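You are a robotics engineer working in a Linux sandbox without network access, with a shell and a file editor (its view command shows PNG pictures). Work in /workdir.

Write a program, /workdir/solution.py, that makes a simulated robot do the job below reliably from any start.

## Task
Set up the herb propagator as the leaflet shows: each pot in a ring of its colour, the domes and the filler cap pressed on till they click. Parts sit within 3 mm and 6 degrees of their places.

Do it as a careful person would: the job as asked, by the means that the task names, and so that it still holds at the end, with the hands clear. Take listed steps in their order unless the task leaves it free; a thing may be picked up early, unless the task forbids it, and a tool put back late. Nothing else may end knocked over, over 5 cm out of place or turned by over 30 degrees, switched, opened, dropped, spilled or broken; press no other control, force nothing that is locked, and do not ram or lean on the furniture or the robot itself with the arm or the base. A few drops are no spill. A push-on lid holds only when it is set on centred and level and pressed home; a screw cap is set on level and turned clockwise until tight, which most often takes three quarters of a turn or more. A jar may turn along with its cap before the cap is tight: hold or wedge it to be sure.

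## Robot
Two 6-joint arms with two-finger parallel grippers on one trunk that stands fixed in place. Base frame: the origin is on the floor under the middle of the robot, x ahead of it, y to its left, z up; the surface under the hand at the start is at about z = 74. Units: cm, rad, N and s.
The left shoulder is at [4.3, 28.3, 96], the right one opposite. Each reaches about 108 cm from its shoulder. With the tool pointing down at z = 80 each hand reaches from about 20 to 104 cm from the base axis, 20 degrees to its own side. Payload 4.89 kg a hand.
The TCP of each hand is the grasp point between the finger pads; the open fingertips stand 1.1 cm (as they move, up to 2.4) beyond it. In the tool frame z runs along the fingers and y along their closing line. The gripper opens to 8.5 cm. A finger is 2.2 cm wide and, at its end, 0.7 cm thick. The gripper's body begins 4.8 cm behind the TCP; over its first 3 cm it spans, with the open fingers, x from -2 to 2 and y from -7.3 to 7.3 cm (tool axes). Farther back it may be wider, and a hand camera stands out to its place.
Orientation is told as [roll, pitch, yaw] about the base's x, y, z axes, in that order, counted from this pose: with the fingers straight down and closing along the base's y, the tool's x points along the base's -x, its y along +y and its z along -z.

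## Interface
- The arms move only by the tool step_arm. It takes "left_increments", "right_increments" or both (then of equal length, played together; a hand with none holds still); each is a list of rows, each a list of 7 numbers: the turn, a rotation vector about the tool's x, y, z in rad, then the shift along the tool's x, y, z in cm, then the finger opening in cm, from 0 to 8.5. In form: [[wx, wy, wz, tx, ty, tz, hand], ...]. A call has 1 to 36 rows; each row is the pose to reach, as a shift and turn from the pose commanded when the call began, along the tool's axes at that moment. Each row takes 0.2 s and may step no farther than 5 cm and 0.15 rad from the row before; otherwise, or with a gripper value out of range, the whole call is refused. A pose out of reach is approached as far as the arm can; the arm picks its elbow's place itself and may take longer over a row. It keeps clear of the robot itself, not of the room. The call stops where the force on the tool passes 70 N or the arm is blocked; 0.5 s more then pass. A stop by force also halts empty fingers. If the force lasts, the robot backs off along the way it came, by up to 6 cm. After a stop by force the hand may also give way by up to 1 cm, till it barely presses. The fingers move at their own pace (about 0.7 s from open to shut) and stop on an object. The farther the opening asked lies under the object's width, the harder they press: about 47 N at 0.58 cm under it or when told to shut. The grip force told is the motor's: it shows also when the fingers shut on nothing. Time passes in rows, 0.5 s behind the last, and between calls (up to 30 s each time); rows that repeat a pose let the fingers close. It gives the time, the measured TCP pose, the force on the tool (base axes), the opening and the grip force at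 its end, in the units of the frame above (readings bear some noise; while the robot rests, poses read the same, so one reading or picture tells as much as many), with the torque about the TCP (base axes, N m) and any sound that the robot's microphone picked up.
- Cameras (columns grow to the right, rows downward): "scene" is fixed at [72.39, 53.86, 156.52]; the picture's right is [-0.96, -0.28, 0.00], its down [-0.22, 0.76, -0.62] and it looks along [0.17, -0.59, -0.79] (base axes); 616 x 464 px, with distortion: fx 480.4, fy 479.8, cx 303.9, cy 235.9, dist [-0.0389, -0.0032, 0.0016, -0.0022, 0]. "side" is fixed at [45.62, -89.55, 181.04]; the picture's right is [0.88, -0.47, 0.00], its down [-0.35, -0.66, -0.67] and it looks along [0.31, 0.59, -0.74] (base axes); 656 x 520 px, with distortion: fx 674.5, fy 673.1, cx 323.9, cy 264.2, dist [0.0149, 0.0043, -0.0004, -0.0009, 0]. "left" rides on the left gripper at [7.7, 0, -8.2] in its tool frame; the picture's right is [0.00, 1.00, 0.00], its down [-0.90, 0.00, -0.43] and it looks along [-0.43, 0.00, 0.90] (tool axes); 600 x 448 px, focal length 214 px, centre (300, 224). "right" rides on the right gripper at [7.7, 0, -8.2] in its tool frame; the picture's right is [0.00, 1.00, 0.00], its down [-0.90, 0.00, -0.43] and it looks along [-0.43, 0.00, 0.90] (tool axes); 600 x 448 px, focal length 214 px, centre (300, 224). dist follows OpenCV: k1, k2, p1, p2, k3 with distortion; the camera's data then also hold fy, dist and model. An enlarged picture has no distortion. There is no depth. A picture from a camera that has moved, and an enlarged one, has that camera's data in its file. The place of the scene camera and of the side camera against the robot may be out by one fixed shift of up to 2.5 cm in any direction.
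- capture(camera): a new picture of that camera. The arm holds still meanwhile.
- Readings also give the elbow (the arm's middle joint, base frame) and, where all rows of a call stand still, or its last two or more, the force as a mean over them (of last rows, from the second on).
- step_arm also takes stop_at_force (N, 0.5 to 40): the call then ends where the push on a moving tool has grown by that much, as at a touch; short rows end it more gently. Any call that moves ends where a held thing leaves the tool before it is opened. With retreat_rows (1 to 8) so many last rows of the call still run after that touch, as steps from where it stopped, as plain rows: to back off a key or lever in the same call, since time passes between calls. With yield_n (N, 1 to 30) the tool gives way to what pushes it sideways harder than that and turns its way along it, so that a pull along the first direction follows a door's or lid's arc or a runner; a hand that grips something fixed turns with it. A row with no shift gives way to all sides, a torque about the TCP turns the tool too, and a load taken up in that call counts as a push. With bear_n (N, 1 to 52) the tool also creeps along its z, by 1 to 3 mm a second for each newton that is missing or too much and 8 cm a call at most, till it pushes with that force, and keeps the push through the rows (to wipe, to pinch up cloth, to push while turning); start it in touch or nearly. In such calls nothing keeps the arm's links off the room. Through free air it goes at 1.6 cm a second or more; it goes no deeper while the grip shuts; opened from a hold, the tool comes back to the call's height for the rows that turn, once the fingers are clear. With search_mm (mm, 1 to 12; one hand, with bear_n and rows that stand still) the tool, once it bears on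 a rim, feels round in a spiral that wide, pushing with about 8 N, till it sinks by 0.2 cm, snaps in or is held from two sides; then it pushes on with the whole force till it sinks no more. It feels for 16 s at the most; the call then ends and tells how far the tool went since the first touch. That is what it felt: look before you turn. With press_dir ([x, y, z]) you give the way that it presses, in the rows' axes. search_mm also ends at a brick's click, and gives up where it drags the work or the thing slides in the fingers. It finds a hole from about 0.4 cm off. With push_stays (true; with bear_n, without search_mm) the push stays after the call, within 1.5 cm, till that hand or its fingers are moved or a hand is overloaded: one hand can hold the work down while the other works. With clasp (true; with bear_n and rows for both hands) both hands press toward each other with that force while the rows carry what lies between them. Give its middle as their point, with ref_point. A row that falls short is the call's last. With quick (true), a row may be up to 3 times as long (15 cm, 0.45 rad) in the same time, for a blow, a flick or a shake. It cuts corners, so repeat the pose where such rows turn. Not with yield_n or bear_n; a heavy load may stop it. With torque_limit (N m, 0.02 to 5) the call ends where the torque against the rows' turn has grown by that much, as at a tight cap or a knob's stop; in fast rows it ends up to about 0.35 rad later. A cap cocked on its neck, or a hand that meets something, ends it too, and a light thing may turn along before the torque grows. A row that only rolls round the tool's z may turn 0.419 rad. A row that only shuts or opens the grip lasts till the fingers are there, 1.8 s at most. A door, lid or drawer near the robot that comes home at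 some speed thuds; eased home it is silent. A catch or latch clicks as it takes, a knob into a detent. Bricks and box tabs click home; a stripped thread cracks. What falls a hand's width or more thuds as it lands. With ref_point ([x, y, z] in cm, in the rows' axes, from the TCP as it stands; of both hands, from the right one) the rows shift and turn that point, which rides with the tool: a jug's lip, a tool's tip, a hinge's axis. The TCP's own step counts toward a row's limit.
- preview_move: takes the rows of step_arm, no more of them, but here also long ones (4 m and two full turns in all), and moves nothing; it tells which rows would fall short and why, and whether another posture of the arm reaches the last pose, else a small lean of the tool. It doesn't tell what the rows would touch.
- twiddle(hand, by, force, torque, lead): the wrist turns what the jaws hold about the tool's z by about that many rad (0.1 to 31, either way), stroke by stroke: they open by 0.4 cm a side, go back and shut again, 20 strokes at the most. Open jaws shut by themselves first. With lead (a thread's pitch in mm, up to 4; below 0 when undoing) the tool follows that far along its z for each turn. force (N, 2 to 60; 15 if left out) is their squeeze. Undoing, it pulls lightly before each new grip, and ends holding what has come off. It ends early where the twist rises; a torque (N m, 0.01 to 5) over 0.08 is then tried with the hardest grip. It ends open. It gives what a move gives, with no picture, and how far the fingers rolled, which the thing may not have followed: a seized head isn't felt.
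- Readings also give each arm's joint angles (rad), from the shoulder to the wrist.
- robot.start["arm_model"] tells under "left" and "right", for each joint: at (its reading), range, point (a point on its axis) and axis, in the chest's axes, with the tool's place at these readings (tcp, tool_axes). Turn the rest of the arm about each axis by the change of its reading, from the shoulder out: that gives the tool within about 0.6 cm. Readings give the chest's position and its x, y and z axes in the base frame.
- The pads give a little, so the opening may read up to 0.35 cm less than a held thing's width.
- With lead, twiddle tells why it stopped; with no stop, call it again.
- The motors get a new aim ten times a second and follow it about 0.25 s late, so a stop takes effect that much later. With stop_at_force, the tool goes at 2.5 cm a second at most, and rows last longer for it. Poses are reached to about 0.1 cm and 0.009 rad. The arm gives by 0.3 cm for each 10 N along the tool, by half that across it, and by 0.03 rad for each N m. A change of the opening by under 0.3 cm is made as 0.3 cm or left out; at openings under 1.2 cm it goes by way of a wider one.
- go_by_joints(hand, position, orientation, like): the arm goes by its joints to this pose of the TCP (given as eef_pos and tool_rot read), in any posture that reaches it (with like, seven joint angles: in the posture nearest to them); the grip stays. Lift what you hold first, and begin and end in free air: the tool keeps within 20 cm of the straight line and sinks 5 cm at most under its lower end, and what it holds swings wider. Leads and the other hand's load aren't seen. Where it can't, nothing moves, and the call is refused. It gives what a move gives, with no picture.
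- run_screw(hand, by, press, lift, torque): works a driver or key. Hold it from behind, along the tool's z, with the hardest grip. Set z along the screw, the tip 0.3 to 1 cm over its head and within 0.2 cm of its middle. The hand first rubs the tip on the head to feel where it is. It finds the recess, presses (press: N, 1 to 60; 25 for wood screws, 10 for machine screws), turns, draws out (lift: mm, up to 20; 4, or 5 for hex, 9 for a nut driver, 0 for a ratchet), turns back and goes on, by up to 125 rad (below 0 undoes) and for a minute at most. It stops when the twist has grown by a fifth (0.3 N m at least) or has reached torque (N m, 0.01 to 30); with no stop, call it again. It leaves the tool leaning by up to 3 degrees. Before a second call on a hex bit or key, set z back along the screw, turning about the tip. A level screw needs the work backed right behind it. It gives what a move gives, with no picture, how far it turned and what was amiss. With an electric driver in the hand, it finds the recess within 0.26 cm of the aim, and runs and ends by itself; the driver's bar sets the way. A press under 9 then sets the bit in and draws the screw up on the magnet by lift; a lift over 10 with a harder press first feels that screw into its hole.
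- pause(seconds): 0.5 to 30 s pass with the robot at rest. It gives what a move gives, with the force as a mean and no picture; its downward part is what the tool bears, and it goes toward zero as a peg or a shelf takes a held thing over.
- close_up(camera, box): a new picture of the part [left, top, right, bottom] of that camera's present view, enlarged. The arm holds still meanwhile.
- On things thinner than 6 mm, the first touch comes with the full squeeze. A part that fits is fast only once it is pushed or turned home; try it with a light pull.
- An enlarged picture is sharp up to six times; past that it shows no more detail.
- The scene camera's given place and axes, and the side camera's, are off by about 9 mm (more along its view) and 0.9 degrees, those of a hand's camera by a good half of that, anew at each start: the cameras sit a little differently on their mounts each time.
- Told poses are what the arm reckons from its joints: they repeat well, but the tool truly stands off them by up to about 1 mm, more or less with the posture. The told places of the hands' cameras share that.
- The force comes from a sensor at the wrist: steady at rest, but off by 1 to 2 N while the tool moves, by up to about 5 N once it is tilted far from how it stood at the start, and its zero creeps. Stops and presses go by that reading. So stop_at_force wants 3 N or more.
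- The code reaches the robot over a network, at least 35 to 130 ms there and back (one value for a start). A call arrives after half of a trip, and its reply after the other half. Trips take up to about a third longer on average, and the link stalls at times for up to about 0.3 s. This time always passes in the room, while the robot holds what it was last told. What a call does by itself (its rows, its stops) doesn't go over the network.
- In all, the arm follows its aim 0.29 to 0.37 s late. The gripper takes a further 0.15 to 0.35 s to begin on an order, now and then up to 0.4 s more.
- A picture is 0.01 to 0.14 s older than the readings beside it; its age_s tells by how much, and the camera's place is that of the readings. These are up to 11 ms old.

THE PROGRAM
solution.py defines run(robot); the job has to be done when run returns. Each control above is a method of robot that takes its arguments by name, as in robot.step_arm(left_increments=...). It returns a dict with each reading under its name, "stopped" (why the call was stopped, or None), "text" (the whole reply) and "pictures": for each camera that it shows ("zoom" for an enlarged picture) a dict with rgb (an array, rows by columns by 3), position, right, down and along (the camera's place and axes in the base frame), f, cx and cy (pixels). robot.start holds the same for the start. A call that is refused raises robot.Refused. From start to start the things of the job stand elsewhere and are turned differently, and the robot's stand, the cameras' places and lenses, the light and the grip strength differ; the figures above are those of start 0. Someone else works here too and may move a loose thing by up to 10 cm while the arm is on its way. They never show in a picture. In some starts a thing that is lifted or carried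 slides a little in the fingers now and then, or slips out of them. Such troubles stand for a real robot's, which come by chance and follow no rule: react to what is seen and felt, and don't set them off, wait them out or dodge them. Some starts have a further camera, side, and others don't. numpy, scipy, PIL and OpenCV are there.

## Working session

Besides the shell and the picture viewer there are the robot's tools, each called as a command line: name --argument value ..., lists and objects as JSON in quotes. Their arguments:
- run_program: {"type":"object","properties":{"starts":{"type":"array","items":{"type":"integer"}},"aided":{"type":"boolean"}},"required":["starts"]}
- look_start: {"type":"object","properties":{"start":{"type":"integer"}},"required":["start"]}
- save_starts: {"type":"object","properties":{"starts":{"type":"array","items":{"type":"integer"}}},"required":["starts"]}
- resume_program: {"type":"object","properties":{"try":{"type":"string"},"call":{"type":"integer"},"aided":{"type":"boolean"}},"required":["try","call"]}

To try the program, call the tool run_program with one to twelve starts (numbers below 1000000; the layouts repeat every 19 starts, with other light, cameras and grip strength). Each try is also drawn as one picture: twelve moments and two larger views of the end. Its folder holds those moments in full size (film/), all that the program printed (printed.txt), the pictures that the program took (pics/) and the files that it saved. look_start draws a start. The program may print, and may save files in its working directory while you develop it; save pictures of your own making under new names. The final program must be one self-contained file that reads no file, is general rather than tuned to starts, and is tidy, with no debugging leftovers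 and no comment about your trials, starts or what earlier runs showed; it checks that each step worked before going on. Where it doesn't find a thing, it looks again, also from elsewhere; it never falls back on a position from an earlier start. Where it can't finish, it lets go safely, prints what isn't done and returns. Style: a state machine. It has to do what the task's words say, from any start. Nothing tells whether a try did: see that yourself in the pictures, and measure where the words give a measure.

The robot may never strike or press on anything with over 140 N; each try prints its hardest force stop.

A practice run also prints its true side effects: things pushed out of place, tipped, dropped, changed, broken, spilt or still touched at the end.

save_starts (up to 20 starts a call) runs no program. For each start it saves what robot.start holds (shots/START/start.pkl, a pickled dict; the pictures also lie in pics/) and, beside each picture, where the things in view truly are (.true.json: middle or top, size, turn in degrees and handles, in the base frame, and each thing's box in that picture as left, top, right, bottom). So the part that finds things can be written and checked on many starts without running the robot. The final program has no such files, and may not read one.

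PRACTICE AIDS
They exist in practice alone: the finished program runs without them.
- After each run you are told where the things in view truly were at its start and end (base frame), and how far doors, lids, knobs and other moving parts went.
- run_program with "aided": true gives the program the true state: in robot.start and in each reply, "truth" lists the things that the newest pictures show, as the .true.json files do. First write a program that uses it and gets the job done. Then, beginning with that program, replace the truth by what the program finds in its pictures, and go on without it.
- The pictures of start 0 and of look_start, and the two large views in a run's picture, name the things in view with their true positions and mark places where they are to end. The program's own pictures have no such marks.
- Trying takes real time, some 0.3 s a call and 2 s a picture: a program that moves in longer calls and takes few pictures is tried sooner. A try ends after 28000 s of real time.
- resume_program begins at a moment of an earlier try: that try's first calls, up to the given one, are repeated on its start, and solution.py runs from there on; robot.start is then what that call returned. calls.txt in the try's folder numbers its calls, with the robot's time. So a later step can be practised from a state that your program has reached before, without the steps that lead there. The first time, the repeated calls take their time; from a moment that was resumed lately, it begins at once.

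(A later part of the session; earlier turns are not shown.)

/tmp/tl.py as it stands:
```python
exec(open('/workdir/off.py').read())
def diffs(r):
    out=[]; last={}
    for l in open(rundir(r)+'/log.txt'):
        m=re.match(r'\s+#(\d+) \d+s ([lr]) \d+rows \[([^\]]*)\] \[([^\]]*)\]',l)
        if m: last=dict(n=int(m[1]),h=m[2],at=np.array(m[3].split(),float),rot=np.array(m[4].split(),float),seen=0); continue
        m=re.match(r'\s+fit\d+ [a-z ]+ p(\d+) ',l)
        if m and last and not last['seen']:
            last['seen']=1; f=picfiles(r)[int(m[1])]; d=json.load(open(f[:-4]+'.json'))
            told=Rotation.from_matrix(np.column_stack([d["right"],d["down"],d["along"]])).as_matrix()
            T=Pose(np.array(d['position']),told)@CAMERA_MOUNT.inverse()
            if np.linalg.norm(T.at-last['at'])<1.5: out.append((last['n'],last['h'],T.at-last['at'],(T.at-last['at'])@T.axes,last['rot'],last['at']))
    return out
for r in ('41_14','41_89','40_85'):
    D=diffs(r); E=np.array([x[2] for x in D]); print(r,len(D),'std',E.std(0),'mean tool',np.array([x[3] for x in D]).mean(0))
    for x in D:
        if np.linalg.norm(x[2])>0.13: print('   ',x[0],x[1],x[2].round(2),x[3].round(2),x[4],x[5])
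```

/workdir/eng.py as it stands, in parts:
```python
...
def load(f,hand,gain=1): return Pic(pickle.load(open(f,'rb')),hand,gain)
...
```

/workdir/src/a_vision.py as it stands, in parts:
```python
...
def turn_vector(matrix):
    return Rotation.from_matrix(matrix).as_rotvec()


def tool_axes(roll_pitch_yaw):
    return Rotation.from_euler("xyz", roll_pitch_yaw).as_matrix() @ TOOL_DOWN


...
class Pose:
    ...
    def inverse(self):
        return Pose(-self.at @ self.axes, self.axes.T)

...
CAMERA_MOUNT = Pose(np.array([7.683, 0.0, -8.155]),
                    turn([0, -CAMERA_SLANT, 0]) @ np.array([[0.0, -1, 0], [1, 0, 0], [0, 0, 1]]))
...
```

```bash
cd /workdir && sed -n 1,470p src/c_job.py
```

```text
# ---------------------------------------------------------------- the job

HOVER, NEIGHBOUR_GAP = 2.0, 3.5
ARM_STIFFNESS = np.array([40.0, 40.0, 16.0])
PRESS_FORCES = (20, 31, 42, 53)
MOST_TRIES, MOST_FAILURES, MOST_SEARCHES, MOST_NUDGES, MOST_ROUNDS = 10, 3, 4, 4, 220
POOR_FIT, GOOD_FIT, SURE_FIT, CLOSE_FIT = 0.35, 0.5, 0.6, 0.8
UPRIGHT = (1.0, 1.0, 0.25, 0.003, 0.003, 0.001)
STANDING = (1.0, 1.0, 0.01, 0.003, 0.003, 0.001)
SEATED = (0.3, 0.3, 0.15, 0.01, 0.01, 0.001)
FALLEN = (1.0, 1.0, 0.25, 0.05, 0.05, 0.05)
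ANY_WAY = (1.0, 1.0, 1.0, 0.3, 0.3, 0.3)
SEARCH_SPOTS = ((82, 30), (98, 35), (80, 5), (78, 52), (102, 12), (102, 55), (66, 25))
CALIBRATION_VIEWS = ((-2.8, 0.7), (-2.8, 0.0), (-1.6, 0.1, 0.35), (-0.3, -0.3), (1.4, 0.1, -0.35))
THREE_SIDES = ((-1.5, 0.2, 0.4), (-2.7, 0.0), (-2.7, 0.75))


@dataclass(eq=False)
class Part:
    """A part that is not in its place yet, and from how far it was last measured."""
    model: Model
    pose: Pose
    seen_from: float = 0.0

    @property
    def middle(self):
        return self.model.middle(self.pose)

    @property
    def solids(self):
        return self.model.placed(self.pose)

    @property
    def slack(self):
        return FALLEN if self.pose.lean > 0.1 or self.model is DECK else UPRIGHT


@dataclass(eq=False)
class Seat:
    """A place in the deck's frame; filled is where its part was seen once it was put there.

    With rakes, the part is only held there, to draw that one nearer.
    """
    model: Model
    where: str
    pose: Pose
    under: "Seat" = None
    rakes: Part = None
    filled: Pose = None
    clicked: bool = False
    tries: int = 0

    @property
    def done(self):
        return self.filled is not None and (self.clicked or not self.model.clicks)

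    @property
    def workable(self):
        return not self.done and self.tries < MOST_TRIES and (self.under is None or self.under.done)

    @property
    def target(self):
        """What goes on or into another part follows that one."""
        if self.under and self.under.filled:
            return self.pose.shifted((self.under.filled.at - self.under.pose.at) * [1, 1, 0])
        return self.pose

    def takes(self, pose):
        """Whether a part at that pose sits in this place."""
        return (flat_distance(pose.at, self.target.at) < 0.35 and abs(pose.at[2] - self.pose.at[2]) < 0.5
                and pose.lean < 0.08)


def leaflet_steps():
    deck = Seat(DECK, "in the trough", place(0, 0, 0))
    pots = [Seat(POTS[colour], f"in the {'back' if y > 0 else 'front'} {colour} ring", place(x, y, -3.0), deck)
            for colour, x, y in RINGS]
    domes = [Seat(DOME, "on the pot " + pot.where, pot.pose.shifted(4.8 * UP), pot) for pot in pots]
    tube = Seat(TUBE, "in LEVEL", place(*LEVEL, -3.2), deck)
    return [[deck], [Seat(CAP, "in FILL", place(*FILL, -0.8), deck)],
            pots, domes, [tube], [Seat(FLOAT, "in the gauge tube", place(*LEVEL, -3.4), tube)]]


def locate(model, picture, height, screens=lambda pose: ()):
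    """The best fit of the deck or the trough anywhere in a picture, or None."""
    fits = [fit(model, guess, [picture], (2, 2, 0.6, 0.01, 0.01, 0.1), 2.0, screens(guess))
            for guess in sightings(model, picture, height, 8)]
    return next((found for found in best_first(fits) if found.score > GOOD_FIT), None)


class Job:
    """The state machine: each state is a method that returns the next one."""

    def __init__(self, robot):
        self.arms = [Arm(robot, "left"), Arm(robot, "right")]
        self.steps = leaflet_steps()
        self.seats = sum(self.steps, [])
        self.table = TABLE_ABOUT
        self.base = None
        self.loose, self.holders, self.unread = [], [], []
        self.clues, self.dead_ends, self.lost_at, self.failures = [], [], [], []
        self.seat = self.part = self.grip = self.held = None
        self.rounds = self.searches = self.misses = self.nudges = 0
        self.inspected = False

    def run(self):
        state = self.find_deck
        while state:
            state = state()

    # ------------------------------------------------------------ what is where

    @property
    def deck_is_in(self):
        return self.seats[0].done

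    @property
    def floor(self):
        return self.table + TRAY_HEIGHT

    @property
    def present_step(self):
        """The places that are next in the leaflet's order."""
        return next(filter(None, ([seat for seat in step if seat.workable] for step in self.steps)), [])

    @property
    def wanted(self):
        """The kinds of part that the present step needs and that have yet to be found."""
        return [model for model in dict.fromkeys(seat.model for seat in self.present_step) if self.missing(model) > 0]

    def fitted(self, base, *without):
        """The solids of the parts that are in the deck, were that at base."""
        return [solid for seat in self.seats[1:] if seat.filled and seat not in without
                for solid in seat.model.placed(base @ seat.filled)]

    def built(self, *without):
        """The solids of the propagator as it stands."""
        if self.base is None:
            return []
        return TROUGH.placed(self.base) + DECK.placed(self.base) * self.deck_is_in + self.fitted(self.base, *without)

    def standing(self, *without):
        return [solid for part in self.loose if part not in without for solid in part.solids]

    def obstacles(self, *without):
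        return self.built(*without) + self.standing(*without) + self.holders

    def look_alikes(self):
        """The known solids whose colours a fallen part's could be taken for."""
        return TROUGH.placed(self.base) + self.fitted(self.base) + self.standing()

    def holes(self):
        """The deck's coloured rings and its holes, through which the trough shows."""
        discs = [(2.9, x, y) for _, x, y in RINGS] + [(1.3, *FILL), (1.3, *LEVEL)]
        return [cylinder(radius, -0.1, 0, x, y).placed(self.base) for radius, x, y in discs if self.deck_is_in]

    def missing(self, model):
        """How many parts of a kind are neither in their places nor known to stand elsewhere."""
        return (sum(seat.model is model and not seat.filled for seat in self.seats)
                - sum(part.model is model for part in self.loose))

    def note_parts(self, picture):
        """Bring the standing parts up to date with a picture; True if any stands in a new place."""
        propagator = block(30, 16, -LEDGE_HEIGHT, 0.6).placed(self.base)
        screens, changed = self.built() + [propagator], False
        fallen = self.standing(*(part for part in self.loose if part.slack is UPRIGHT or part.model is DECK))
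        for model in dict.fromkeys(seat.model for seat in self.seats[1:] if not seat.filled):
            look_alikes = fallen + ([] if model in (CAP, FLOAT) else screens)
            if model in POTS.values():
                look_alikes += [block(30, 16, -1, 0.5).placed(part.pose) for part in self.loose if part.model is DECK]
            for guess in sightings(model, picture, self.table + 0.3, 30):
                mark = guess.point([[0, 0, model.marks.height]])
                mistaken = any(solid.crossed(picture.eye.at, mark, beyond=True)[0] for solid in look_alikes)
                if picture.shows(mark, screens)[0] and not mistaken:
                    changed |= self.note_part(model, guess, picture, screens)
        return changed

    def note_part(self, model, guess, picture, screens):
        """Take a sighting in, unless it is far off, flat or no better than an earlier one; True if it is news."""
        sight = picture.eye.at - guess.point(model.marks.height * UP)
        distance = np.linalg.norm(sight)

        def stale(pose):
            part = self.known(model, pose, 0.9)
            return part and part.seen_from < 1.3 * distance

        if distance > 55 or sight[2] < 0.45 * distance or stale(guess):
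            return False
        found = fit(model, guess, [picture], STANDING, screens=screens)
        known = self.known(model, found.pose, 2.0)
        if found.score < (GOOD_FIT if known else SURE_FIT) or stale(found.pose):
            return False
        news = not self.known(model, found.pose, 0.6)
        if known:
            known.pose, known.seen_from = found.pose, distance
        else:
            self.add_part(Part(model, found.pose, distance))
        return news

    def note_seated(self, model, pose):
        """Mark the place as filled in which a part sits, if it sits in one."""
        local = self.base.inverse() @ pose
        for seat in self.seats[1:]:
            if seat.model is model and not seat.filled and seat.under.filled and seat.takes(local):
                seat.filled, self.searches, self.dead_ends = local, 0, []
                return True
        return False

    def known(self, model, pose, within):
        near = (part for part in self.loose if flat_distance(part.pose.at, pose.at) < within)
        return next((part for part in near if part.model is model), None)

    def add_part(self, new):
        """A part that is seen takes the place of whatever was thought to stand there."""
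        self.loose = [part for part in self.loose if (part.model is DECK) != (new.model is DECK) or
                      flat_distance(part.middle, new.middle) > 0.3 * (part.model.width + new.model.width)] + [new]

    def doubt(self, part):
        """Forget where a part is, till that place has been examined."""
        self.loose = [other for other in self.loose if other is not part]
        self.clues.append((part.model, part.middle))

    def failed(self, part):
        """The tool's axes in the tries that failed where a part lies."""
        return [pose.axes for pose in self.failures if flat_distance(pose.at, part.middle) < 3]

    def rests(self, model, pose):
        """Whether a part can lie still at that pose: on the table or on something else."""
        surface = pose.point(model.surface(0.8))
        gaps = [surface[:, 2].min() - self.floor] + [solid.distance(surface).min() for solid in self.obstacles()]
        return pose.point(model.edges)[:, 2].min() > self.table - 0.7 and min(gaps) < 0.6

    def sunk(self, model, pose):
        """Whether a part at that pose would be under the deck or inside something that is fitted."""
        surface = pose.point(model.surface(0.8))
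        return self.deck_is_in and (UNDER_DECK.placed(self.base).distance(model.middle(pose)) < 0
                                    or any(solid.distance(surface).min() < -0.9 for solid in self.built()))

    def resting_pose(self, model, spot, pictures):
        """How pictures from several sides show a part to lie near a spot, or None; upright if that fits as well."""
        if model is DECK:
            guesses = [guess for height in (1, 4, 7) for guess in sightings(DECK, pictures[1], self.table + height, 3)]
        else:
            guesses = any_way_up(model, spot, pictures, self.look_alikes(), self.table)[:60]
        screens = self.obstacles(*(seat.under for seat in self.seats if seat.model is model))
        for reach in (1.5, 1.0):
            fits = [fit(model, guess, pictures, ANY_WAY, reach, screens) for guess in guesses]
            fits = best_first(found for found in fits if not self.sunk(model, found.pose))
            guesses = [found.pose for found in fits[:8]]
        found = next((found for found in fits if found.score > 0.55 and self.rests(model, found.pose)), None)
        if found and found.pose.lean < 0.7 and model is not DECK:
            foot = found.pose.point(model.height * UP) - model.height * UP
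            upright = fit(model, Pose(foot), pictures, UPRIGHT, screens=screens)
            found = upright if upright.score > found.score - 0.08 else found
        return found and found.pose

    def measure(self, model, guess, slack, screens):
        """Fit a part to a close-up; None if it isn't there."""
        found = fit(model, guess, [self.arm.look(guess.point(model.points))], slack, screens=screens)
        return found.pose if found.score > (POOR_FIT if guess.lean > 0.5 else GOOD_FIT) else None

    def measure_base(self, picture, in_front=()):
        """Bring the propagator's place up to date; False if the picture doesn't show it."""
        model, height = DECK if self.deck_is_in else TROUGH, self.table + LEDGE_HEIGHT

        def screens(base):
            return [solid for solid in (*in_front, *self.standing(), *self.fitted(base)) if solid.top > height + 0.7]

        found = fit(model, place(*self.base.at[:2], height, self.base.yaw), [picture],
                    (1, 1, 0.1, 0.004, 0.004, 0.05), 0.8, screens(self.base))
        if found.score < GOOD_FIT:
            found = locate(model, picture, height, screens)
        if found:
            self.base = found.pose
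        return bool(found)

    def measure_held(self, sure=SURE_FIT):
        """Bring the part's pose in the fingers up to date; False if the picture doesn't show it."""
        model, tool = self.seat.model, self.arm.pose
        picture = self.arm.look((tool @ self.held).point(model.points))
        slack = (0.4, 0.1, 0.4, 0.01, 0.03, 0.01) if model is not DECK else (0.5, 0.3, 0.5, 0.1, 0.1, 0.1)
        found = fit(model, picture.tool @ self.held, [picture], slack, frame=tool.axes)
        if found.score < sure:
            pads = place(0, 0, fingertip(model.width) - 0.7)
            guesses = [pads @ Pose(slide * self.held.axis, turn([0, swing, 0])) @ pads.inverse() @ self.held
                       for swing in (-0.4, -0.2, 0, 0.2, 0.4) for slide in (0, -0.7)]
            fits = [fit(model, picture.tool @ guess, [picture], slack, 1.0, frame=tool.axes) for guess in guesses]
            better = [slid for slid in fits if slid.score > GOOD_FIT and slid.matched.sum() > 1.3 * found.matched.sum()]
            found = best_first([found, *better])[0]
        if found.score > POOR_FIT:
            self.held = picture.tool.inverse() @ found.pose
        return found.score > POOR_FIT

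    def unseated(self, pictures, least_seen=0):
        """The filled places whose topmost part the pictures don't show sitting there."""
        places = []
        for seat in self.seats[1:]:
            if seat.filled and not any(other.under is seat and other.filled for other in self.seats):
                screens = self.built(seat, seat.under)
                found = fit(seat.model, self.base @ seat.filled, pictures, UPRIGHT, screens=screens)
                sits = found.score > POOR_FIT and seat.takes(self.base.inverse() @ found.pose)
                if found.seen.sum() >= least_seen and not sits:
                    places.append(seat)
        return places

    def free_spots(self):
        """Places on the table in front of the propagator and behind it, the clearest first."""
        spots = self.base.point([[x, y, -LEDGE_HEIGHT] for y in (-14, 14) for x in (0, 9, -9)])
        room = np.min([solid.distance(spots + 3 * UP) for solid in self.obstacles()], axis=0)
        return spots[np.argsort(-np.minimum(room, 6), kind="stable")]

    def halfway_poses(self, part):
        """Where a standing part may be set down on the way to its place; the deck just comes nearer."""
        if part.model is not DECK:
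            return [Pose(spot) for spot in self.free_spots()[:3] if part.slack is UPRIGHT]
        inward = unit((self.nearest_arm(part.middle).base - part.middle) * [1, 1, 0])
        poses = [part.pose.shifted(8 * turn(angle * UP) @ inward) for angle in (0, 0.5, -0.5, 1, -1)]
        return [pose for pose in poses
                if all(solid.distance(pose.point(DECK.surface(1.0))).min() > 0.5 for solid in self.obstacles(part))]

    def on_the_deck(self, part):
        return (np.abs(self.base.local(part.middle)[:2]) < [15, 8]).all()

    def in_holder(self, part):
        return part.model in (TUBE, FLOAT) and part.slack is UPRIGHT and not self.on_the_deck(part)

    def open_seats(self, part):
        """The places of the present step that take a part and on which no other loose part lies."""
        others = [other.middle for other in self.loose if other is not part]
        return [seat for seat in self.present_step if seat.model is part.model
                and all(flat_distance(other, self.base.point(seat.pose.at)) > 4.5 for other in others)]

    # ------------------------------------------------------------ getting about

    @property
    def ready_arms(self):
        """The arms whose cameras are calibrated, the one at work first."""
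        return [arm for arm in (self.arm, self.other(self.arm)) if arm.camera.calibrated]

    def other(self, arm):
        return self.arms[arm is self.arms[0]]

    def take_arm(self, arm):
        """Send the other arm to its rest if it is in the way."""
        self.arm = self.other(arm)
        if np.linalg.norm(self.arm.pose.at - self.arm.rest_pose().at) > 2:
            self.travel(self.arm.rest_pose())
        self.arm = arm

    def nearest_arm(self, spot, head_start=0.0):
        return min(self.ready_arms, key=lambda arm: flat_distance(spot, arm.base) - head_start * (arm is self.arm))

    def take_arm_for(self, spot):
        self.take_arm(self.nearest_arm(spot, 8.0))

    def travel(self, goal, opening=None):
        """Go up, across above everything near the way, and gently down."""
        arm, start = self.arm, self.arm.pose
        points = hand_points(arm.gap // 1, arm.gap // 1)
        if self.held:
            points = np.vstack([points, self.held.point(self.seat.model.points)])
        way = np.linspace(start.at, goal.at, 30)
        span = 18 if self.held and self.seat.model is DECK else 10
        near = [solid for solid in self.obstacles() if flat_distance(way, solid.pose.at).min() < span + solid.half[0]]
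        height = max([solid.top for solid in near] + [self.table + 7]) + HOVER
        up, over = (pose.shifted(max(height - pose.point(points)[:, 2].min(), 0) * UP) for pose in (start, goal))
        if up.at[2] > start.at[2] + 0.3 and not arm.move(up, step=2.5):
            return False
        if over.at[2] < goal.at[2] + 0.3:
            return arm.move(goal, opening=opening)
        return arm.move(over, opening=opening) and arm.move(goal, step=1.0, stop_at_force=15)

    def view(self, target, distance=30.0, turned=-2.7, pitch=0.4, roll=0.0, enlarge=None):
        self.travel(self.arm.vantage(target, distance, turned, pitch, roll), FULLY_OPEN)
        return self.arm.look(enlarge)

    def search_views(self, arms):
        for x, y in SEARCH_SPOTS:
            for arm in arms:
                self.take_arm(arm)
                yield self.view(np.array([x, y * arm.sign, self.table]), 32.0)

    def hunting_views(self):
        """Views from where a part was lost, then from all over the table."""
        for spot in self.lost_at:
            self.take_arm_for(spot)
            yield self.view(spot)
        yield from self.search_views(self.ready_arms)

    def calibrate(self, deck):
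        """Fit the hand camera's place together with the deck's; False if the pictures disagree."""
        camera = self.arm.camera
        pictures = [self.view(deck.at, 25.0, *angles) for angles in CALIBRATION_VIEWS]
        found = fit(DECK, deck, pictures, (2, 2, 0.1, 0.01, 0.01, 0.1), 2.0, camera=camera)
        camera.calibrated = found.score > 0.85
        if not camera.calibrated:
            camera.mount = CAMERA_MOUNT
            return False
        camera.gain = np.mean([white_gain(picture, found.pose) for picture in pictures], axis=0)
        if self.deck_is_in:
            self.base = found.pose
        else:
            self.loose, self.table = [Part(DECK, found.pose)], found.pose.at[2] - DECK_THICKNESS - TRAY_HEIGHT
        self.unread += pictures
        return True

    def hover_over(self, model, pose, tool):
        """The tool's pose lifted till the fingertips are clear above the part."""
        top = max(pose.point(model.points)[:, 2].max(), self.table + 6)
        return tool.shifted((top + HOVER - tool.point(hand_points(model.width, model.width))[:, 2].min()) * UP)

    def let_go(self):
        arm, model = self.arm, self.seat.model
        self.part, self.held = Part(model, arm.pose @ self.held), None
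        arm.grip(model.width + FINGER_PLAY)
        arm.rise(self.hover_over(model, self.part.pose, arm.pose).at[2] - arm.pose.at[2])

    def take_hold(self, pose):
        """Shut the fingers on the part at that pose; its pose in them, or None if they missed it."""
        arm, model = self.arm, self.seat.model
        arm.grip(model.width - model.squeeze)
        if not arm.holds(model):
            arm.grip(model.width + FINGER_PLAY)
            return None
        held = arm.pose.inverse() @ pose
        return held.shifted([0, -held.point([model.grip_x, 0, model.band[0]])[1], 0])

    def seat_tool(self):
        """Where the tool has to be for the held part to be home."""
        return self.base @ self.seat.target @ self.grip.spin @ self.held.inverse()

    # ------------------------------------------------------------ planning

    def part_site(self, part, *without):
        lowest = part.pose.point(part.model.edges)[:, 2].min()
        floor = np.clip(lowest - 0.25, self.table - 0.1, self.floor) if part.pose.lean > 0.5 else self.floor
        return Site(part.pose, self.obstacles(*without), floor, self.failed(part))

    def seat_site(self, seat, part):
        goal = (self.base @ seat.target).shifted(0.6 * UP * (seat.model in POTS.values()))
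        if seat is self.seats[0]:
            return Site(goal, [], self.floor, allowed=CAMERA_BEYOND_DECK)
        return Site(goal, self.obstacles(part, seat.under), self.floor, raking=bool(seat.rakes))

    def plan(self, part, seat):
        """The best way to bring a part to a place, by one hand or else by both; None if there is none."""
        arms, start, goal = self.ready_arms, self.part_site(part), self.seat_site(seat, part)
        grips = [grip for arm in arms if (grip := plan_grip(arm, part.model, start, goal))]
        if part.pose.lean > 0.5 and len(arms) == 2 and not any(grip.cost < 3 for grip in grips):
            point = np.array([self.base.at[0] - 15, 0, self.table + 19])
            ways = [plan_hand_over(*pair, part.model, start, goal, point) for pair in (arms, arms[::-1])]
            grips += filter(None, ways)
        grips.sort(key=lambda grip: grip.cost + 0.15 * (grip.arm is not self.arm) + bool(grip.next_grip))
        return grips[0] if grips else None

    def settle_on(self, part, seat):
        """Make it the next task to bring a part to a place; False if there is no way to."""
        grip = len(self.failed(part)) < MOST_FAILURES and self.plan(part, seat)
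        if grip:
            self.part, self.seat, self.grip = part, seat, grip
        return bool(grip)

    def set_aside(self, part, pose):
        return self.settle_on(part, Seat(part.model, "aside", self.base.inverse() @ pose))

    # ------------------------------------------------------------ states: finding things
```

```bash
cd /workdir && sed -n 470,915p src/c_job.py
```

```text
    def find_deck(self):
        for picture in self.search_views(self.arms):
            self.arm.camera.gain = white_gain(picture)
            found = locate(DECK, picture, self.floor + DECK_THICKNESS)
            if found:
                self.arm.camera.gain = white_gain(picture, found.pose)
                if self.calibrate(place(*found.pose.at[:2], self.floor + DECK_THICKNESS, found.pose.yaw)):
                    return self.find_trough
        return self.finish

    def find_trough(self):
        height = self.table + LEDGE_HEIGHT
        for y in (0, 25, -25):
            found = locate(TROUGH, self.view(np.array([82, y, self.table]), 32.0), height, lambda pose: self.standing())
            if found:
                guess = place(*found.pose.at[:2], height, found.pose.yaw)
                pictures = [self.view(guess.at, 22.0, *angles, enlarge=guess.point(TROUGH.points))
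                            for angles in ((-2.8, 0.25), (-2.3, 0.3))]
                found = fit(TROUGH, guess, pictures, (1, 1, 0.01, 0.0003, 0.0003, 0.05), 1.0, self.standing())
                if found.score > SURE_FIT:
                    self.base = found.pose
                    return self.choose
        return self.choose if self.base else self.finish

    def calibrate_other(self):
        self.take_arm(next(arm for arm in self.arms if not arm.camera.calibrated))
        for distance in (28.0, 36.0, 32.0):
            picture = self.view(self.base.at, distance)
            self.arm.camera.gain = white_gain(picture)
            found = fit(DECK, self.base, [picture], (2, 2, 0.6, 0.01, 0.01, 0.1), 2.0)
            if found.score < GOOD_FIT:
                found = locate(DECK, picture, self.base.at[2])
            if found:
                self.arm.camera.gain = white_gain(picture, found.pose)
                if self.calibrate(place(*found.pose.at[:2], self.base.at[2], found.pose.yaw)):
                    return self.choose
        return self.finish

    def choose(self):
        """Decide what is next: to clear up a doubt, to press, to look for parts or to fetch one."""
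        self.rounds += 1
        if self.rounds > MOST_ROUNDS:
            return self.finish
        while self.unread:
            self.note_parts(self.unread.pop(0))
        self.clues = [(model, spot) for model, spot in self.clues if self.missing(model) > 0]
        if self.clues:
            return self.examine
        seats = self.present_step
        if not seats:
            return self.finish if self.inspected or not self.deck_is_in else self.inspect
        if self.deck_is_in and not all(arm.camera.calibrated for arm in self.arms):
            return self.calibrate_other
        self.seat = next((seat for seat in seats if seat.filled), None)
        if self.seat:
            return self.press
        return self.search if self.wanted and not self.searches else self.pick

    def pick(self):
        """Pick the nearest part of the present step, the farthest place for it and the way to hold it."""
        def shoulder(part):
            return min((arm.base for arm in self.arms), key=lambda base: flat_distance(part.middle, base))

        def urgency(part):
            return len(self.failed(part)), not self.on_the_deck(part), flat_distance(part.middle, shoulder(part))

        parts = sorted(filter(self.open_seats, self.loose), key=urgency)
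        for part in parts:
            distance = {seat: flat_distance(self.base.point(seat.pose.at), shoulder(part))
                        for seat in self.open_seats(part)}
            for seat in sorted(distance, key=distance.get, reverse=True):
                if self.settle_on(part, seat):
                    return self.approach
        if self.wanted and self.searches < MOST_SEARCHES:
            return self.hunt
        for self.part in sorted(parts, key=lambda part: part.pose.lean < 0.5):
            if len(self.failed(self.part)) <= MOST_FAILURES:
                return self.relay
        for seat in self.present_step:
            seat.tries = MOST_TRIES
        self.searches = 0
        return self.choose

    def search(self):
        """Look over the table till every part of the present step is seen standing."""
        self.searches += 1
        for picture in self.search_views(self.ready_arms):
            self.note_parts(picture)
            if not self.wanted:
                return self.choose
        return self.hunt

    def hunt(self):
        """Look for a missing part's colour where nothing is known to be, and for parts that were knocked."""
        self.searches += 1
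        for picture in self.hunting_views():
            if flat_distance(picture.eye.at, self.base.at) < 20:
                self.measure_base(picture)
            tiles = self.arm.tiles()
            for part in list(self.loose):
                if any(flat_distance(part.middle, spot) < 18 for spot in self.lost_at):
                    found = fit(part.model, part.pose, tiles, STANDING, screens=self.obstacles(part))
                    moved = found.score < GOOD_FIT or flat_distance(found.pose.at, part.pose.at) > 0.7
                    if moved and found.seen.sum() > 30:
                        self.doubt(part)
            known = self.look_alikes() + self.holes()
            for model in self.wanted:
                spots = [spot for tile in tiles for spot in stray_spots(model, tile, self.table + 2.5, known)]
                new = [spot for _, spot in sorted(spots, key=lambda spot: -spot[0])
                       if not any(flat_distance(spot, old) < 4 for old in self.dead_ends)]
                self.clues[:0] = [(model, spot) for spot in new[:4]]
            if self.clues:
                break
        self.lost_at = []
        return self.choose

    def examine(self):
        """Look at a spot from three sides for how a part lies there; one at the pictures' edge is looked at anew."""
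        model, spot = self.clues.pop(0)
        if any(flat_distance(spot, old) < 2 for old in self.dead_ends):
            return self.choose
        self.take_arm_for(spot)
        distance, around = (30.0, None) if model is DECK else (22.0, spot + 7 * np.vstack([np.eye(3), -np.eye(3)]))
        pictures = [self.view(spot, distance, *angles, enlarge=around) for angles in THREE_SIDES]
        if self.deck_is_in and flat_distance(spot, self.base.at) < 17:
            self.measure_base(self.arm.look())
        pose = self.resting_pose(model, spot, pictures)
        if pose is None:
            self.dead_ends.append(spot)
        elif model is not DECK and flat_distance(model.middle(pose), spot) > 6:
            self.clues.insert(0, (model, model.middle(pose)))
        elif not self.note_seated(model, pose):
            self.add_part(Part(model, pose))
        return self.choose

    # ------------------------------------------------------------ states: moving a part

    def approach(self):
        """Hover over the part and see that it, and what is round it, still stand where they did."""
        part, model = self.part, self.part.model
        self.take_arm(self.grip.arm)
        if not self.travel(self.hover_over(model, part.pose, part.pose @ self.grip.tool), model.width + FINGER_PLAY):
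            self.travel(self.arm.rest_pose())
            return self.give_up_grip
        if self.note_parts(self.arm.look()):
            return self.choose
        pose = self.measure(model, part.pose, part.slack, self.obstacles(part))
        if pose is None:
            return self.give_up_grip
        part.pose = pose
        return self.grasp

    def grasp(self):
        arm, part, model = self.arm, self.part, self.part.model
        goal = part.pose @ self.grip.tool
        hover = self.hover_over(model, part.pose, goal)
        arm.feel(hover.shifted(-HOVER / 2 * UP), goal)
        pose = self.measure(model, part.pose, np.multiply(part.slack, 0.55), self.obstacles(part))
        if pose and flat_distance(pose.at, part.pose.at) < 0.6 and arm.pose.at[2] < goal.at[2] + 0.4:
            part.pose, goal = pose, pose @ self.grip.tool
            if flat_distance(goal.at, arm.pose.at) > 0.2:
                arm.feel(goal)
            self.held = self.take_hold(part.pose)
            if self.held:
                self.loose.remove(part)
                if self.in_holder(part):
                    self.holders.append(HOLDER.placed(part.pose))
                self.seat.tries += 1
                self.misses, self.inspected, self.seat.clicked = 0, False, False
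                return self.hand_over if self.grip.next_grip else self.carry
        arm.rise(hover.at[2] - arm.pose.at[2])
        return self.give_up_grip

    def hand_over(self):
        """Hold a part that had fallen over out to the other hand, which takes it the right way up."""
        giver, grip, model = self.arm, self.grip.next_grip, self.seat.model
        arrived = self.travel(self.grip.meeting @ self.held.inverse())
        if not giver.holds(model):
            return self.lost
        if not arrived:
            return self.put_down
        self.measure_held()
        pose = giver.pose @ self.held
        goal, self.arm = pose @ grip.tool, grip.arm
        lined_up = self.arm.move(goal.shifted(-STAND_OFF * goal.axis), opening=model.width + FINGER_PLAY)
        held = lined_up and self.arm.feel(goal) and self.take_hold(pose)
        if held:
            giver.grip(model.width + FINGER_PLAY)
        leaving, self.arm = (giver, grip.arm) if held else (grip.arm, giver)
        leaving.draw_back()
        leaving.move(leaving.rest_pose())
        if not held:
            return self.put_down
        self.held, self.grip = held, grip
        self.part.pose = Pose(self.free_spots()[0], (self.base @ grip.spin).axes)
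        return self.carry

    def carry(self):
        """Bring the part over its place; the deck stops short, where the trough still shows."""
        if self.seat.rakes:
            return self.rake
        if self.seat not in self.seats:
            self.part.pose = self.base @ self.seat.pose @ self.grip.spin
            return self.put_down
        goal = self.seat_tool().shifted((self.seat.model.depth + HOVER) * UP)
        if self.seat.model is DECK:
            goal = goal.shifted(14 * UP - 13 * self.base.axes[:, 1])
        arrived = self.travel(goal)
        if not self.arm.holds(self.seat.model):
            return self.lost
        return self.align if arrived else self.put_down

    def align(self):
        """Measure the place and the held part from the same spot and line them up."""
        arm, model = self.arm, self.seat.model
        for _ in range(4):
            before, upright = self.base, self.seat_tool().axis
            if not self.measure_base(arm.look(), model.placed(arm.pose @ self.held)) or not self.measure_held():
                return self.put_down
            moved = flat_distance(before.point(TROUGH.points), self.base.point(TROUGH.points)).max() > 1.2
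            if model is DECK and not moved and self.seat.tries % 3:
                self.base = before
            goal = self.seat_tool().shifted((model.depth + HOVER) * UP)
            if goal.axis @ upright < np.cos(0.25):
                return self.put_down
            off = flat_distance(goal.at, arm.pose.at)
            if off < 0.5:
                return self.insert
            self.travel(goal) if off > 2 else arm.move(goal)
            if not arm.holds(model):
                return self.lost
            if model is DECK:
                break
        return self.insert

    def insert(self):
        arm, model = self.arm, self.seat.model
        home, arm.clicked = self.seat_tool(), False
        arm.feel(home.shifted((model.depth + 0.8) * UP), home.shifted(model.shy * UP))
        if not arm.holds(model):
            return self.lost
        if arm.pose.at[2] - home.at[2] < (1.2 if model is DECK else max(0.45, 0.35 * model.depth, model.shy + 0.2)):
            self.let_go()
            self.seat.clicked = arm.clicked
            return self.check if model is not DECK else self.check_deck
        self.misses += 1
        arm.rise(home.at[2] + model.depth + HOVER - arm.pose.at[2])
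        return self.carry if self.misses < {DECK: 1, DOME: 2}.get(model, 4) else self.put_down

    def check_deck(self):
        """See that the deck lies level on the trough's ledges; if it hangs on the rim, its place is more downhill."""
        found = fit(DECK, self.base, [self.arm.look()], (1, 1, 0.5, 0.05, 0.05, 0.05), 0.8)
        if found.score > GOOD_FIT and found.pose.lean < 0.014 and abs(found.pose.at[2] - self.base.at[2]) < 0.35:
            self.base, self.table, self.seat.filled = found.pose, found.pose.at[2] - LEDGE_HEIGHT, self.seat.pose
            self.searches = 0
            return self.choose
        self.loose.append(Part(DECK, found.pose))
        self.base = self.base.shifted(0.2 * unit(found.pose.axis * [1, 1, 0]))
        return self.choose

    def check(self):
        """See that the part sits in its place."""
        seat, model = self.seat, self.seat.model
        if self.measure_base(self.arm.look(), model.placed(self.base @ seat.target)):
            pose = self.measure(model, self.base @ seat.target, SEATED, self.built(seat, seat.under))
            if pose and self.note_seated(model, pose):
                return self.choose
        self.doubt(self.part)
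        return self.inspect

    def press(self):
        """Push the part home with the shut fingertips, a little harder each time, till it clicks."""
        seat = self.seat
        seat.tries += 1
        top = Pose((self.base @ seat.filled).point(seat.model.height * UP))
        for arm in self.ready_arms:
            touch = plan_press(arm, Site(top, self.obstacles(seat), self.floor))
            if touch:
                break
        else:
            return self.choose
        self.take_arm(arm)
        if flat_distance(touch.at, arm.pose.at) > 3:
            self.travel(touch.shifted(HOVER * UP))
        arm.move(touch.shifted(HOVER * UP), opening=0)
        arm.grip(0)
        arm.clicked, unloaded, pushed = False, arm.force, -PRESS_FORCES[0] * UP / ARM_STIFFNESS
        arm.move(touch.shifted(0.8 * UP), touch.shifted(pushed), step=0.45, stop_at_force=36)
        for force in PRESS_FORCES[1:]:
            if arm.clicked or arm.pose.at[2] < touch.at[2] - 0.8:
                break
            more = np.clip((arm.force - unloaded - force * UP) / ARM_STIFFNESS, [-0.2, -0.2, -1.1], 0.2)
            arm.move(arm.pose.shifted(more), step=0.5)
            pushed += more
        arm.move(arm.pose.shifted(-pushed), arm.pose.shifted(HOVER * UP - pushed), step=1.0)
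        seat.clicked = arm.clicked
        if seat.clicked:
            return self.check_others
        arm.grip(seat.model.width + FINGER_PLAY)
        self.part, seat.filled = Part(seat.model, self.base @ seat.filled), None
        self.misses += 1
        if self.misses % 3 or seat.tries >= MOST_TRIES - 2:
            return self.check
        self.loose.append(self.part)
        return self.choose

    def check_others(self):
        """See that pressing has left the other parts in their places."""
        picture = self.arm.look()
        return self.choose if self.measure_base(picture) and not self.unseated([picture], 40) else self.inspect

    # ------------------------------------------------------------ states: trouble and the end

    def give_up_grip(self):
        """Remember that this grip failed, and have the part examined."""
        self.failures.append(Pose(self.part.middle, (self.part.pose @ self.grip.tool).axes))
        self.doubt(self.part)
        return self.choose

    def put_down(self):
        """Set the held part down where it came from, or aside; if it stops short, try a little off that spot."""
        arm, model = self.arm, self.seat.model
        self.travel((self.part.pose @ self.held.inverse()).shifted((2 + HOVER) * UP))
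        self.measure_held(CLOSE_FIT if self.seat.rakes else SURE_FIT)
        home = self.part.pose @ self.held.inverse()
        for off in np.outer((0, 0.3, -0.3, 0.6, -0.6, 0.9, -0.9), np.cross(home.axes[:, 1], UP)):
            if off.any():
                arm.move(arm.pose.shifted(0.8 * UP), step=1.0)
            arm.feel(home.shifted(off + (arm.pose.at[2] - home.at[2]) * UP), home.shifted(off - 0.3 * UP))
            if not arm.holds(model):
                return self.lost
            if arm.pose.at[2] < home.at[2] + 1.2:
                break
        self.let_go()
        if model is DECK:
            self.loose.append(self.part)
            return self.find_trough
        self.doubt(self.part)
        if self.seat not in self.seats:
            return self.choose
        spot = self.base.point(self.seat.pose.at)
        self.clues += [(model, spot) for model in dict.fromkeys(seat.model for seat in self.seats if seat.tries)]
        self.dead_ends = []
        return self.inspect

    def relay(self):
        """Move a part that no one grip brings all the way to a spot from where another grip does."""
        part, seats = self.part, self.open_seats(self.part)
        for pose in self.halfway_poses(part) if self.nudges < MOST_NUDGES else ():
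            if self.set_aside(part, pose) and any(self.plan(Part(part.model, pose), seat) for seat in seats):
                self.nudges += 1
                return self.approach
        return self.make_room

    def make_room(self):
        """Set aside the nearest neighbour of a part that can't be gripped where it lies."""
        surface = self.part.pose.point(self.part.model.surface(1.0))
        gaps = {other: min(solid.distance(surface).min() for solid in other.solids) for other in self.loose
                if other is not self.part and other.slack is UPRIGHT and other.model not in (TUBE, FLOAT)}
        for other in sorted((other for other in gaps if gaps[other] < NEIGHBOUR_GAP), key=gaps.get):
            for spot in self.free_spots()[:2]:
                if self.set_aside(other, Pose(spot)):
                    return self.approach
        return self.fetch_rake

    def fetch_rake(self):
        """Have the float taken as a rake for a part that lies too far off."""
        far, arm = self.part, self.nearest_arm(self.part.middle)
        if self.nudges >= MOST_NUDGES or flat_distance(far.middle, arm.base) < FAR_OFF or far.model is DECK:
            return self.nudge
        views = self.search_views(self.ready_arms)
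        while self.missing(FLOAT) > 0 and (picture := next(views, None)):
            self.note_parts(picture)
        for rod in (part for part in self.loose if part.model is FLOAT and part.slack is UPRIGHT):
            for pose in rake_poses(arm, far.model, self.part_site(far, far)):
                if self.settle_on(rod, Seat(FLOAT, "as a rake", self.base.inverse() @ pose, rakes=far)):
                    return self.approach
        return self.nudge

    def rake(self):
        """Draw the far part nearer with the side of the float."""
        arm, far, rod = self.arm, self.seat.rakes, self.base @ self.seat.pose
        self.nudges += 1
        if self.travel(self.seat_tool().shifted(2 * RAKE_LIFT * (UP + 0.5 * rod.axis))) and self.measure_held():
            pose = self.measure(far.model, far.pose, far.slack, FLOAT.placed(arm.pose @ self.held)) or far.pose
            start = self.seat_tool().shifted((far.model.middle(pose) - far.middle) * [1, 1, 0])
            stroke = rake_stroke(arm, rod, far.middle)
            arm.feel(start.shifted(RAKE_LIFT * UP), start)
            if arm.pose.at[2] < start.at[2] + 0.5:
                arm.feel(arm.pose.shifted(stroke))
            far.pose = pose.shifted(0.8 * (arm.pose.at - start.at) * [1, 1, 0])
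            arm.move(arm.pose.shifted(-0.1 * stroke), step=1.0)
        self.doubt(far)
        self.dead_ends, self.searches = [], 0
        return self.put_down if arm.holds(FLOAT) else self.lost

    def nudge(self):
        """Push a part that can't be gripped where it lies a little way with the shut fingertips."""
        part, arm = self.part, self.nearest_arm(self.part.middle)
        stays = part.model is DECK or self.on_the_deck(part) or self.in_holder(part)
        push = self.nudges < MOST_NUDGES and not stays and plan_nudge(arm, part.model, self.part_site(part, part))
        self.failures.append(Pose(part.middle, push[0].axes if push else np.eye(3)))
        if not push:
            self.doubt(part)
            return self.choose
        start, shift = push
        self.nudges += 1
        self.take_arm(arm)
        if self.travel(self.hover_over(part.model, part.pose, start), opening=0):
            arm.grip(0)
            touched = not arm.feel(start)
            arm.feel(arm.pose.shifted(0.3 * UP * touched), arm.pose.shifted(0.3 * UP * touched + shift))
            arm.move(arm.pose.shifted(-0.2 * shift), step=1.0)
        self.loose.remove(part)
        return self.lost

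    def lost(self):
        """The part has left the fingers."""
        self.held = None
        self.arm.rise(4)
        self.lost_at, self.dead_ends, self.searches = [np.r_[self.arm.pose.at[:2], self.table]], [], 0
        return self.hunt

    def inspect(self):
        """See from two sides that the topmost part in each place still sits there."""
        self.take_arm_for(self.base.at)
        pictures = [self.view(self.base.at, 24.0, *angles) for angles in THREE_SIDES[1:]]
        if not self.measure_base(pictures[0]) and not self.measure_base(self.view(self.base.at, 38.0, -2.0)):
            return self.finish
        for seat in self.unseated(pictures):
            self.doubt(Part(seat.model, self.base @ seat.filled))
            seat.filled = None
        self.inspected = True
        return self.choose

    def finish(self):
        for arm in self.arms:
            self.arm = arm
            self.travel(arm.rest_pose())
        undone = [f"{seat.model.name} {seat.where}" for seat in self.seats if not seat.done]
        print("Not done: " + "; ".join(undone) if undone else "The propagator is set up.")


def run(robot):
    Job(robot).run()
```

```bash
cd /workdir && ls shots | tr '\n' ' ' && cat > /tmp/tm.py <<'E'
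exec(open('/workdir/off.py').read())
import pickle,glob
for d in sorted(glob.glob('/workdir/shots/*/start.pkl'),key=lambda p:int(p.split('/')[-2])):
    s=pickle.load(open(d,'rb')); out=[d.split('/')[-2]]
    for side in ('left','right'):
        sh=s['pictures'][side]
        told=Pose(np.array(sh['position'],float),Rotation.from_matrix(np.column_stack([sh["right"],sh["down"],sh["along"]])).as_matrix())
        tool=Pose(np.array(s[side+'_eef_pos']),tool_axes(s[side+'_tool_rot']))
        m=tool.inverse()@told
        out+= [(m.at-CAMERA_MOUNT.at).round(2), np.degrees(turn_vector(m.axes@CAMERA_MOUNT.axes.T)).round(2)]
    print(*out)
E
python /tmp/tm.py; cat off.py | head -40; ls runs | tail -12; ls runs/041_start14 2>/dev/null | head
```

```text
0 1 10 11 12 13 14 15 16 17 18 2 3 4 5 6 7 8 9 0 [-0.03 -0.01 -0.03] [0.1  0.08 0.03] [ 0.05 -0.03  0.03] [0.11 0.08 0.07]
1 [ 0.03 -0.02  0.01] [ 0.05  0.03 -0.01] [0.02 0.   0.01] [0.03 0.05 0.06]
2 [0.01 0.04 0.  ] [ 0.05  0.08 -0.03] [-0.04 -0.04  0.02] [ 0.07  0.05 -0.05]
3 [ 0.03 -0.01 -0.  ] [-0.01  0.02  0.02] [-0.02  0.03 -0.  ] [-0.01 -0.03  0.01]
4 [-0.    0.02 -0.02] [ 0.07  0.01 -0.02] [ 0.07 -0.01  0.01] [ 0.05  0.05 -0.05]
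5 [-0.01 -0.01 -0.02] [ 0.07 -0.11  0.  ] [0.06 0.01 0.02] [ 0.09 -0.07 -0.01]
6 [ 0.03 -0.03 -0.  ] [0.03 0.07 0.05] [-0.01  0.02  0.01] [0.05 0.03 0.06]
7 [-0.04  0.03 -0.01] [-0.05 -0.1  -0.11] [ 0.03 -0.03  0.03] [-0.03 -0.15 -0.09]
8 [ 0.03  0.02 -0.01] [ 0.05 -0.05  0.08] [-0.03 -0.02  0.03] [ 0.05 -0.05  0.04]
9 [ 0.04 -0.03  0.01] [-0.04  0.02  0.08] [-0.04  0.02  0.03] [-0.02  0.03  0.05]
10 [ 0.04  0.03 -0.  ] [-0.03 -0.06  0.07] [-0.04 -0.02  0.01] [0.02 0.02 0.  ]
11 [-0.01 -0.01 -0.01] [ 0.04 -0.03  0.06] [0.03 0.02 0.03] [0.05 0.01 0.03]
12 [ 0.   -0.01 -0.01] [-0.02  0.02  0.07] [0.01 0.03 0.03] [ 0.02 -0.01  0.06]
13 [-0.01 -0.05  0.01] [0.11 0.03 0.02] [0.04 0.05 0.01] [0.12 0.01 0.04]
14 [0.28 0.03 0.09] [-0.04 -0.02  0.09] [-0.01  0.02  0.01] [-0.06 -0.07  0.06]
15 [ 0.02  0.   -0.04] [ 0.08 -0.03 -0.08] [-0.02 -0.02  0.02] [ 0.07 -0.09 -0.11]
16 [ 0.01 -0.01 -0.03] [ 0.03 -0.    0.09] [0.04 0.04 0.01] [-0.   -0.06  0.04]
17 [ 0.04 -0.03  0.01] [ 0.07 -0.04 -0.  ] [-0.07  0.05  0.01] [ 0.04 -0.04 -0.05]
18 [ 0.07 -0.01  0.01] [ 0.05 -0.05 -0.05] [-0.04 -0.01  0.04] [ 0.   -0.06 -0.05]
exec(open('/workdir/src/a_vision.py').read()+open('/workdir/src/b_arm.py').read()+open('/workdir/src/c_job.py').read())
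import pickle,glob,time,json,sys,os
def tool_angles(axes): return Rotation.from_matrix(axes @ TOOL_DOWN).as_euler("xyz")
np.set_printoptions(precision=3,suppress=True,linewidth=190)
MODELS={m.name:m for m in [TROUGH,DECK,DOME,CAP,TUBE,FLOAT,*POTS.values()]}
def lp(f,cam,h):
    d=pickle.load(open(f,'rb')); return Picture(d,cam,d['read'][h+'_finger_gap'])
def rundir(r): return glob.glob(f'/workdir/runs/{int(str(r).split("_")[0]):03d}_start{str(r).split("_")[1]}')[0]
def picfiles(r): return [f for f in sorted(glob.glob(rundir(r)+'/pics/*.png'),key=lambda f:int(os.path.basename(f).split('_')[0])) if not os.path.basename(f).startswith('000')]
def shot(r,i):
    f=picfiles(r)[i]; d=json.load(open(f[:-4]+'.json')); d['rgb']=cv2.imread(f)[...,::-1].copy(); return d
_F={}
def fits(r):
    if r not in _F: _F[r]=pickle.load(open(rundir(r)+'/fits.pkl','rb'))
    return _F[r]
def case(r,k):
    f=fits(r)[k]; c=Camera(Pose(*f['mount']),f['gain']); ps=[Picture(shot(r,int(i[1:])),c,g) for i,g in f['pics']]
    return dict(model=MODELS[f['model']],guess=Pose(*f['guess']),pictures=ps,slack=f['slack'],reach=f['reach'],screens=[Solid(Pose(a,b),h,o) for a,b,h,o in f['screens']],frame=f['frame'],camera=c if f['cal'] else None,**f.get('kw',{}))
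def draw(pic,items,screens=(),reach=.15,crop=None):
    im=np.clip(pic.pixels*pic.camera.gain*255,0,255).astype(np.uint8).copy()
    for m,pose in items:
        e=observe(pic,m,pose,reach,screens); uv=pic.project(pose.point(e.points))[0]
        for p,q,w in zip(uv,e.found,e.weights):
            cv2.circle(im,tuple(np.round(p*8).astype(int).tolist()),9,(0,255,255) if w>.3 else (255,0,0),-1,cv2.LINE_AA,3)
            if w>.3 and np.linalg.norm(p-q)>1.2: cv2.circle(im,tuple(np.round(q*8).astype(int).tolist()),8,(255,0,255),-1,cv2.LINE_AA,3)
    return im
def mont(ims,cols,out='/workdir/v/a.png'):
    ims=list(ims)+[np.zeros_like(ims[0])]*(-len(ims)%cols)
    cv2.imwrite(out,np.vstack([np.hstack(ims[i:i+cols]) for i in range(0,len(ims),cols)])[...,::-1])
039_start95
039_start96
040_start82
040_start85
040_start88
040_start89
041_start11
041_start14
041_start17
041_start2
041_start5
041_start89
calls.txt
film
film.png
fits.pkl
log.txt
pics
printed.txt
solution.py
```

```bash
cd /workdir; for v in $(ls bak | sort -V); do f=bak/$v/c_job.py; [ -f $f ] && echo $v $(grep -c "picture.tool.inverse" $f); done | tr '\n' ';'; python /tmp/tl.py | cut -c1-150 | grep -v '^   '; cat src/dev.py | sed -n 1,70p
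```

```text
v18 1;v19 1;v22 1;v27 1;v28 1;v29 1;v31 1;v32 1;v35 1;v38 1;v39 1;v40 1;v41 1;41_14 121 std [0.073 0.102 0.034] mean tool [ 0.087 -0.004  0.052]
41_89 107 std [0.016 0.034 0.024] mean tool [-0.004  0.026  0.015]
40_85 78 std [0.025 0.023 0.023] mean tool [-0.008 -0.025  0.01 ]


# ================================================================ dev only
import pickle as _pk, time as _t, traceback as _tb, json as _js
np.set_printoptions(precision=2, suppress=True, linewidth=200)
def tool_angles(axes): return Rotation.from_matrix(axes @ TOOL_DOWN).as_euler("xyz")
_LOG = open("log.txt", "w")
def _log(*a):
    print(*a, file=_LOG); _LOG.flush()
_D = dict(call=0, pic=0, fits=[], truth=None, t0=_t.time(), time=0.0, quiet=False)

class _Robot:
    def __init__(s, r): s.r, s.start, s.Refused = r, r.start, r.Refused
    def __getattr__(s, name):
        f = getattr(s.r, name)
        def g(**kw):
            o = f(**kw); _D["call"] += 1; _D["time"] = o.get("time", _D["time"])
            if "truth" in o and o["truth"]: _D["truth"] = o["truth"]
            for k, p in (o.get("pictures") or {}).items(): p["id"] = "p%d" % _D["pic"]; _D["pic"] += 1
            if name == "step_arm":
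                h = "left" if "left_increments" in kw else "right"
                extra = [l.replace("hand out of reach, approached as far as the arm can", "OOR").replace("the force on the tool changed by as much as was asked", "touch")[:70] for l in o["text"].split("\n") if not l.startswith(("left_", "right_", "chest", "time", "left joints", "right joints"))]
                _log("   #%d %.0fs %s %drows" % (_D["call"], o["time"], h[0], len(kw[h + "_increments"])), np.array(o[h + "_eef_pos"]), np.array(o[h + "_tool_rot"]), "F", o[h + "_ft_force"], "gap", o[h + "_finger_gap"], o[h + "_grip_force"], extra or "")
            return o
        return g

_pinit = Picture.__init__
def _pi(s, shot, camera, gap):
    _pinit(s, shot, camera, gap); s.id, s.gap = shot.get("id"), gap
Picture.__init__ = _pi

def _sol(x): return (x.pose.at, x.pose.axes, x.half, x.is_round)
_fit = fit
def fit(model, guess, pictures, slack, reach=0.6, screens=(), frame=None, camera=None, **kw):
    c = pictures[0].camera; m0 = c.mount
    r = _fit(model, guess, pictures, slack, reach, screens, frame, camera, **kw)
    tr = ""
    if _D["truth"]:
        key = model.name.split()[0] if "pot" in model.name else model.name
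        mid = r.pose.point([0, 0, {"deck": 1.05, "trough": -1.7, "dome": 2.4, "filler cap": 1.2, "gauge tube": 3.8, "float": 4.95}.get(model.name, 2.7)])
        ts = [t for t in _D["truth"] if key in t["name"]]
        if ts:
            t = min(ts, key=lambda t: np.linalg.norm(mid - t["centre"])); tr = "ERR %s tilt %s" % (mid - t["centre"], t["tilt"]) + (" yaw %s" % t["yaw"] if model in (DECK, TROUGH) else "")
    if _D.get("state") == "examine" and reach == 1.5: return r
    if r.score > 0.45 or not _D["quiet"]:
        _log("      fit%d %s %s s%.2f" % (len(_D["fits"]), model.name, pictures[-1].id, r.score), r.pose.at, "d", r.pose.at - guess.at, "ax(deg)", np.degrees(r.pose.axis[:2]).round(1), "yaw %.2f" % np.degrees(r.pose.yaw) if model in (DECK, TROUGH) else "%s/%s" % (r.matched.astype(int), r.seen.astype(int)), tr, ("mount %s" % (c.mount.at - CAMERA_MOUNT.at)) if camera else "")
        _D["fits"].append(dict(model=model.name, guess=(guess.at, guess.axes), pics=[(p.id, p.gap) for p in pictures], slack=slack, reach=reach, screens=[_sol(x) for x in screens], frame=frame, cal=camera is not None, mount=(m0.at, m0.axes), gain=c.gain, pose=(r.pose.at, r.pose.axes), score=r.score, truth=_D["truth"], kw=kw, state=_D.get("state"), quiet=_D["quiet"]))
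    return r

_np = Job.note_parts
def _note(s, *a, **k):
    _D["quiet"] = True; r = _np(s, *a, **k); _D["quiet"] = False
    if r: _log("      loose:", "; ".join("%s %s" % (p.model.name, p.pose.at.round(1)) for p in s.loose))
    return r
Job.note_parts = _note

_DROP = float("DROPS"); _rng = None; _dropped = set()
_carry = Job.carry
def carry(s):
    global _rng
    if _rng is None: _rng = np.random.default_rng(int(1000 * abs(s.base.at[0] + s.base.at[1])) % 100000)
    if _DROP == -4 and s.seat not in _dropped and s.seat in s.seats and _rng.random() < {TUBE: 1, FLOAT: 1, CAP: 0.5}.get(s.seat.model, 0):
        a = s.arm; p = a.pose; share = 0 if _rng.random() < 0.65 else _rng.uniform(0.05, 0.6); h = 12 if share else _rng.uniform(3, 12)
        a.rise(h); a.move(a.pose.shifted((s.seat_tool().at - p.at) * [1, 1, 0] * share + np.r_[_rng.normal(size=2) * 0.25, 0])); a.grip(s.seat.model.width + 1.0)
        _log("      FORCED DROP", s.seat.model.name, share, h); _D["drops"] = _D.get("drops", 0) + 1; _dropped.add(s.seat); return s.lost
    if _DROP == -4:
        for x in s.steps[2] + s.steps[3]: x.tries = MOST_TRIES
    far = _DROP == -1 and not _D.get("drops") and "pot" in s.seat.model.name and flat_distance(s.part.middle, s.arm.base) > 104
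    if far or s.seat in s.seats and s.seat not in _dropped and _rng.random() < _DROP * (0.3 if s.seat.model is DECK else 2 if "pot" in s.seat.model.name else 1):
        a = s.arm; m = s.seat.model; goal = s.seat_tool(); p = a.pose
```

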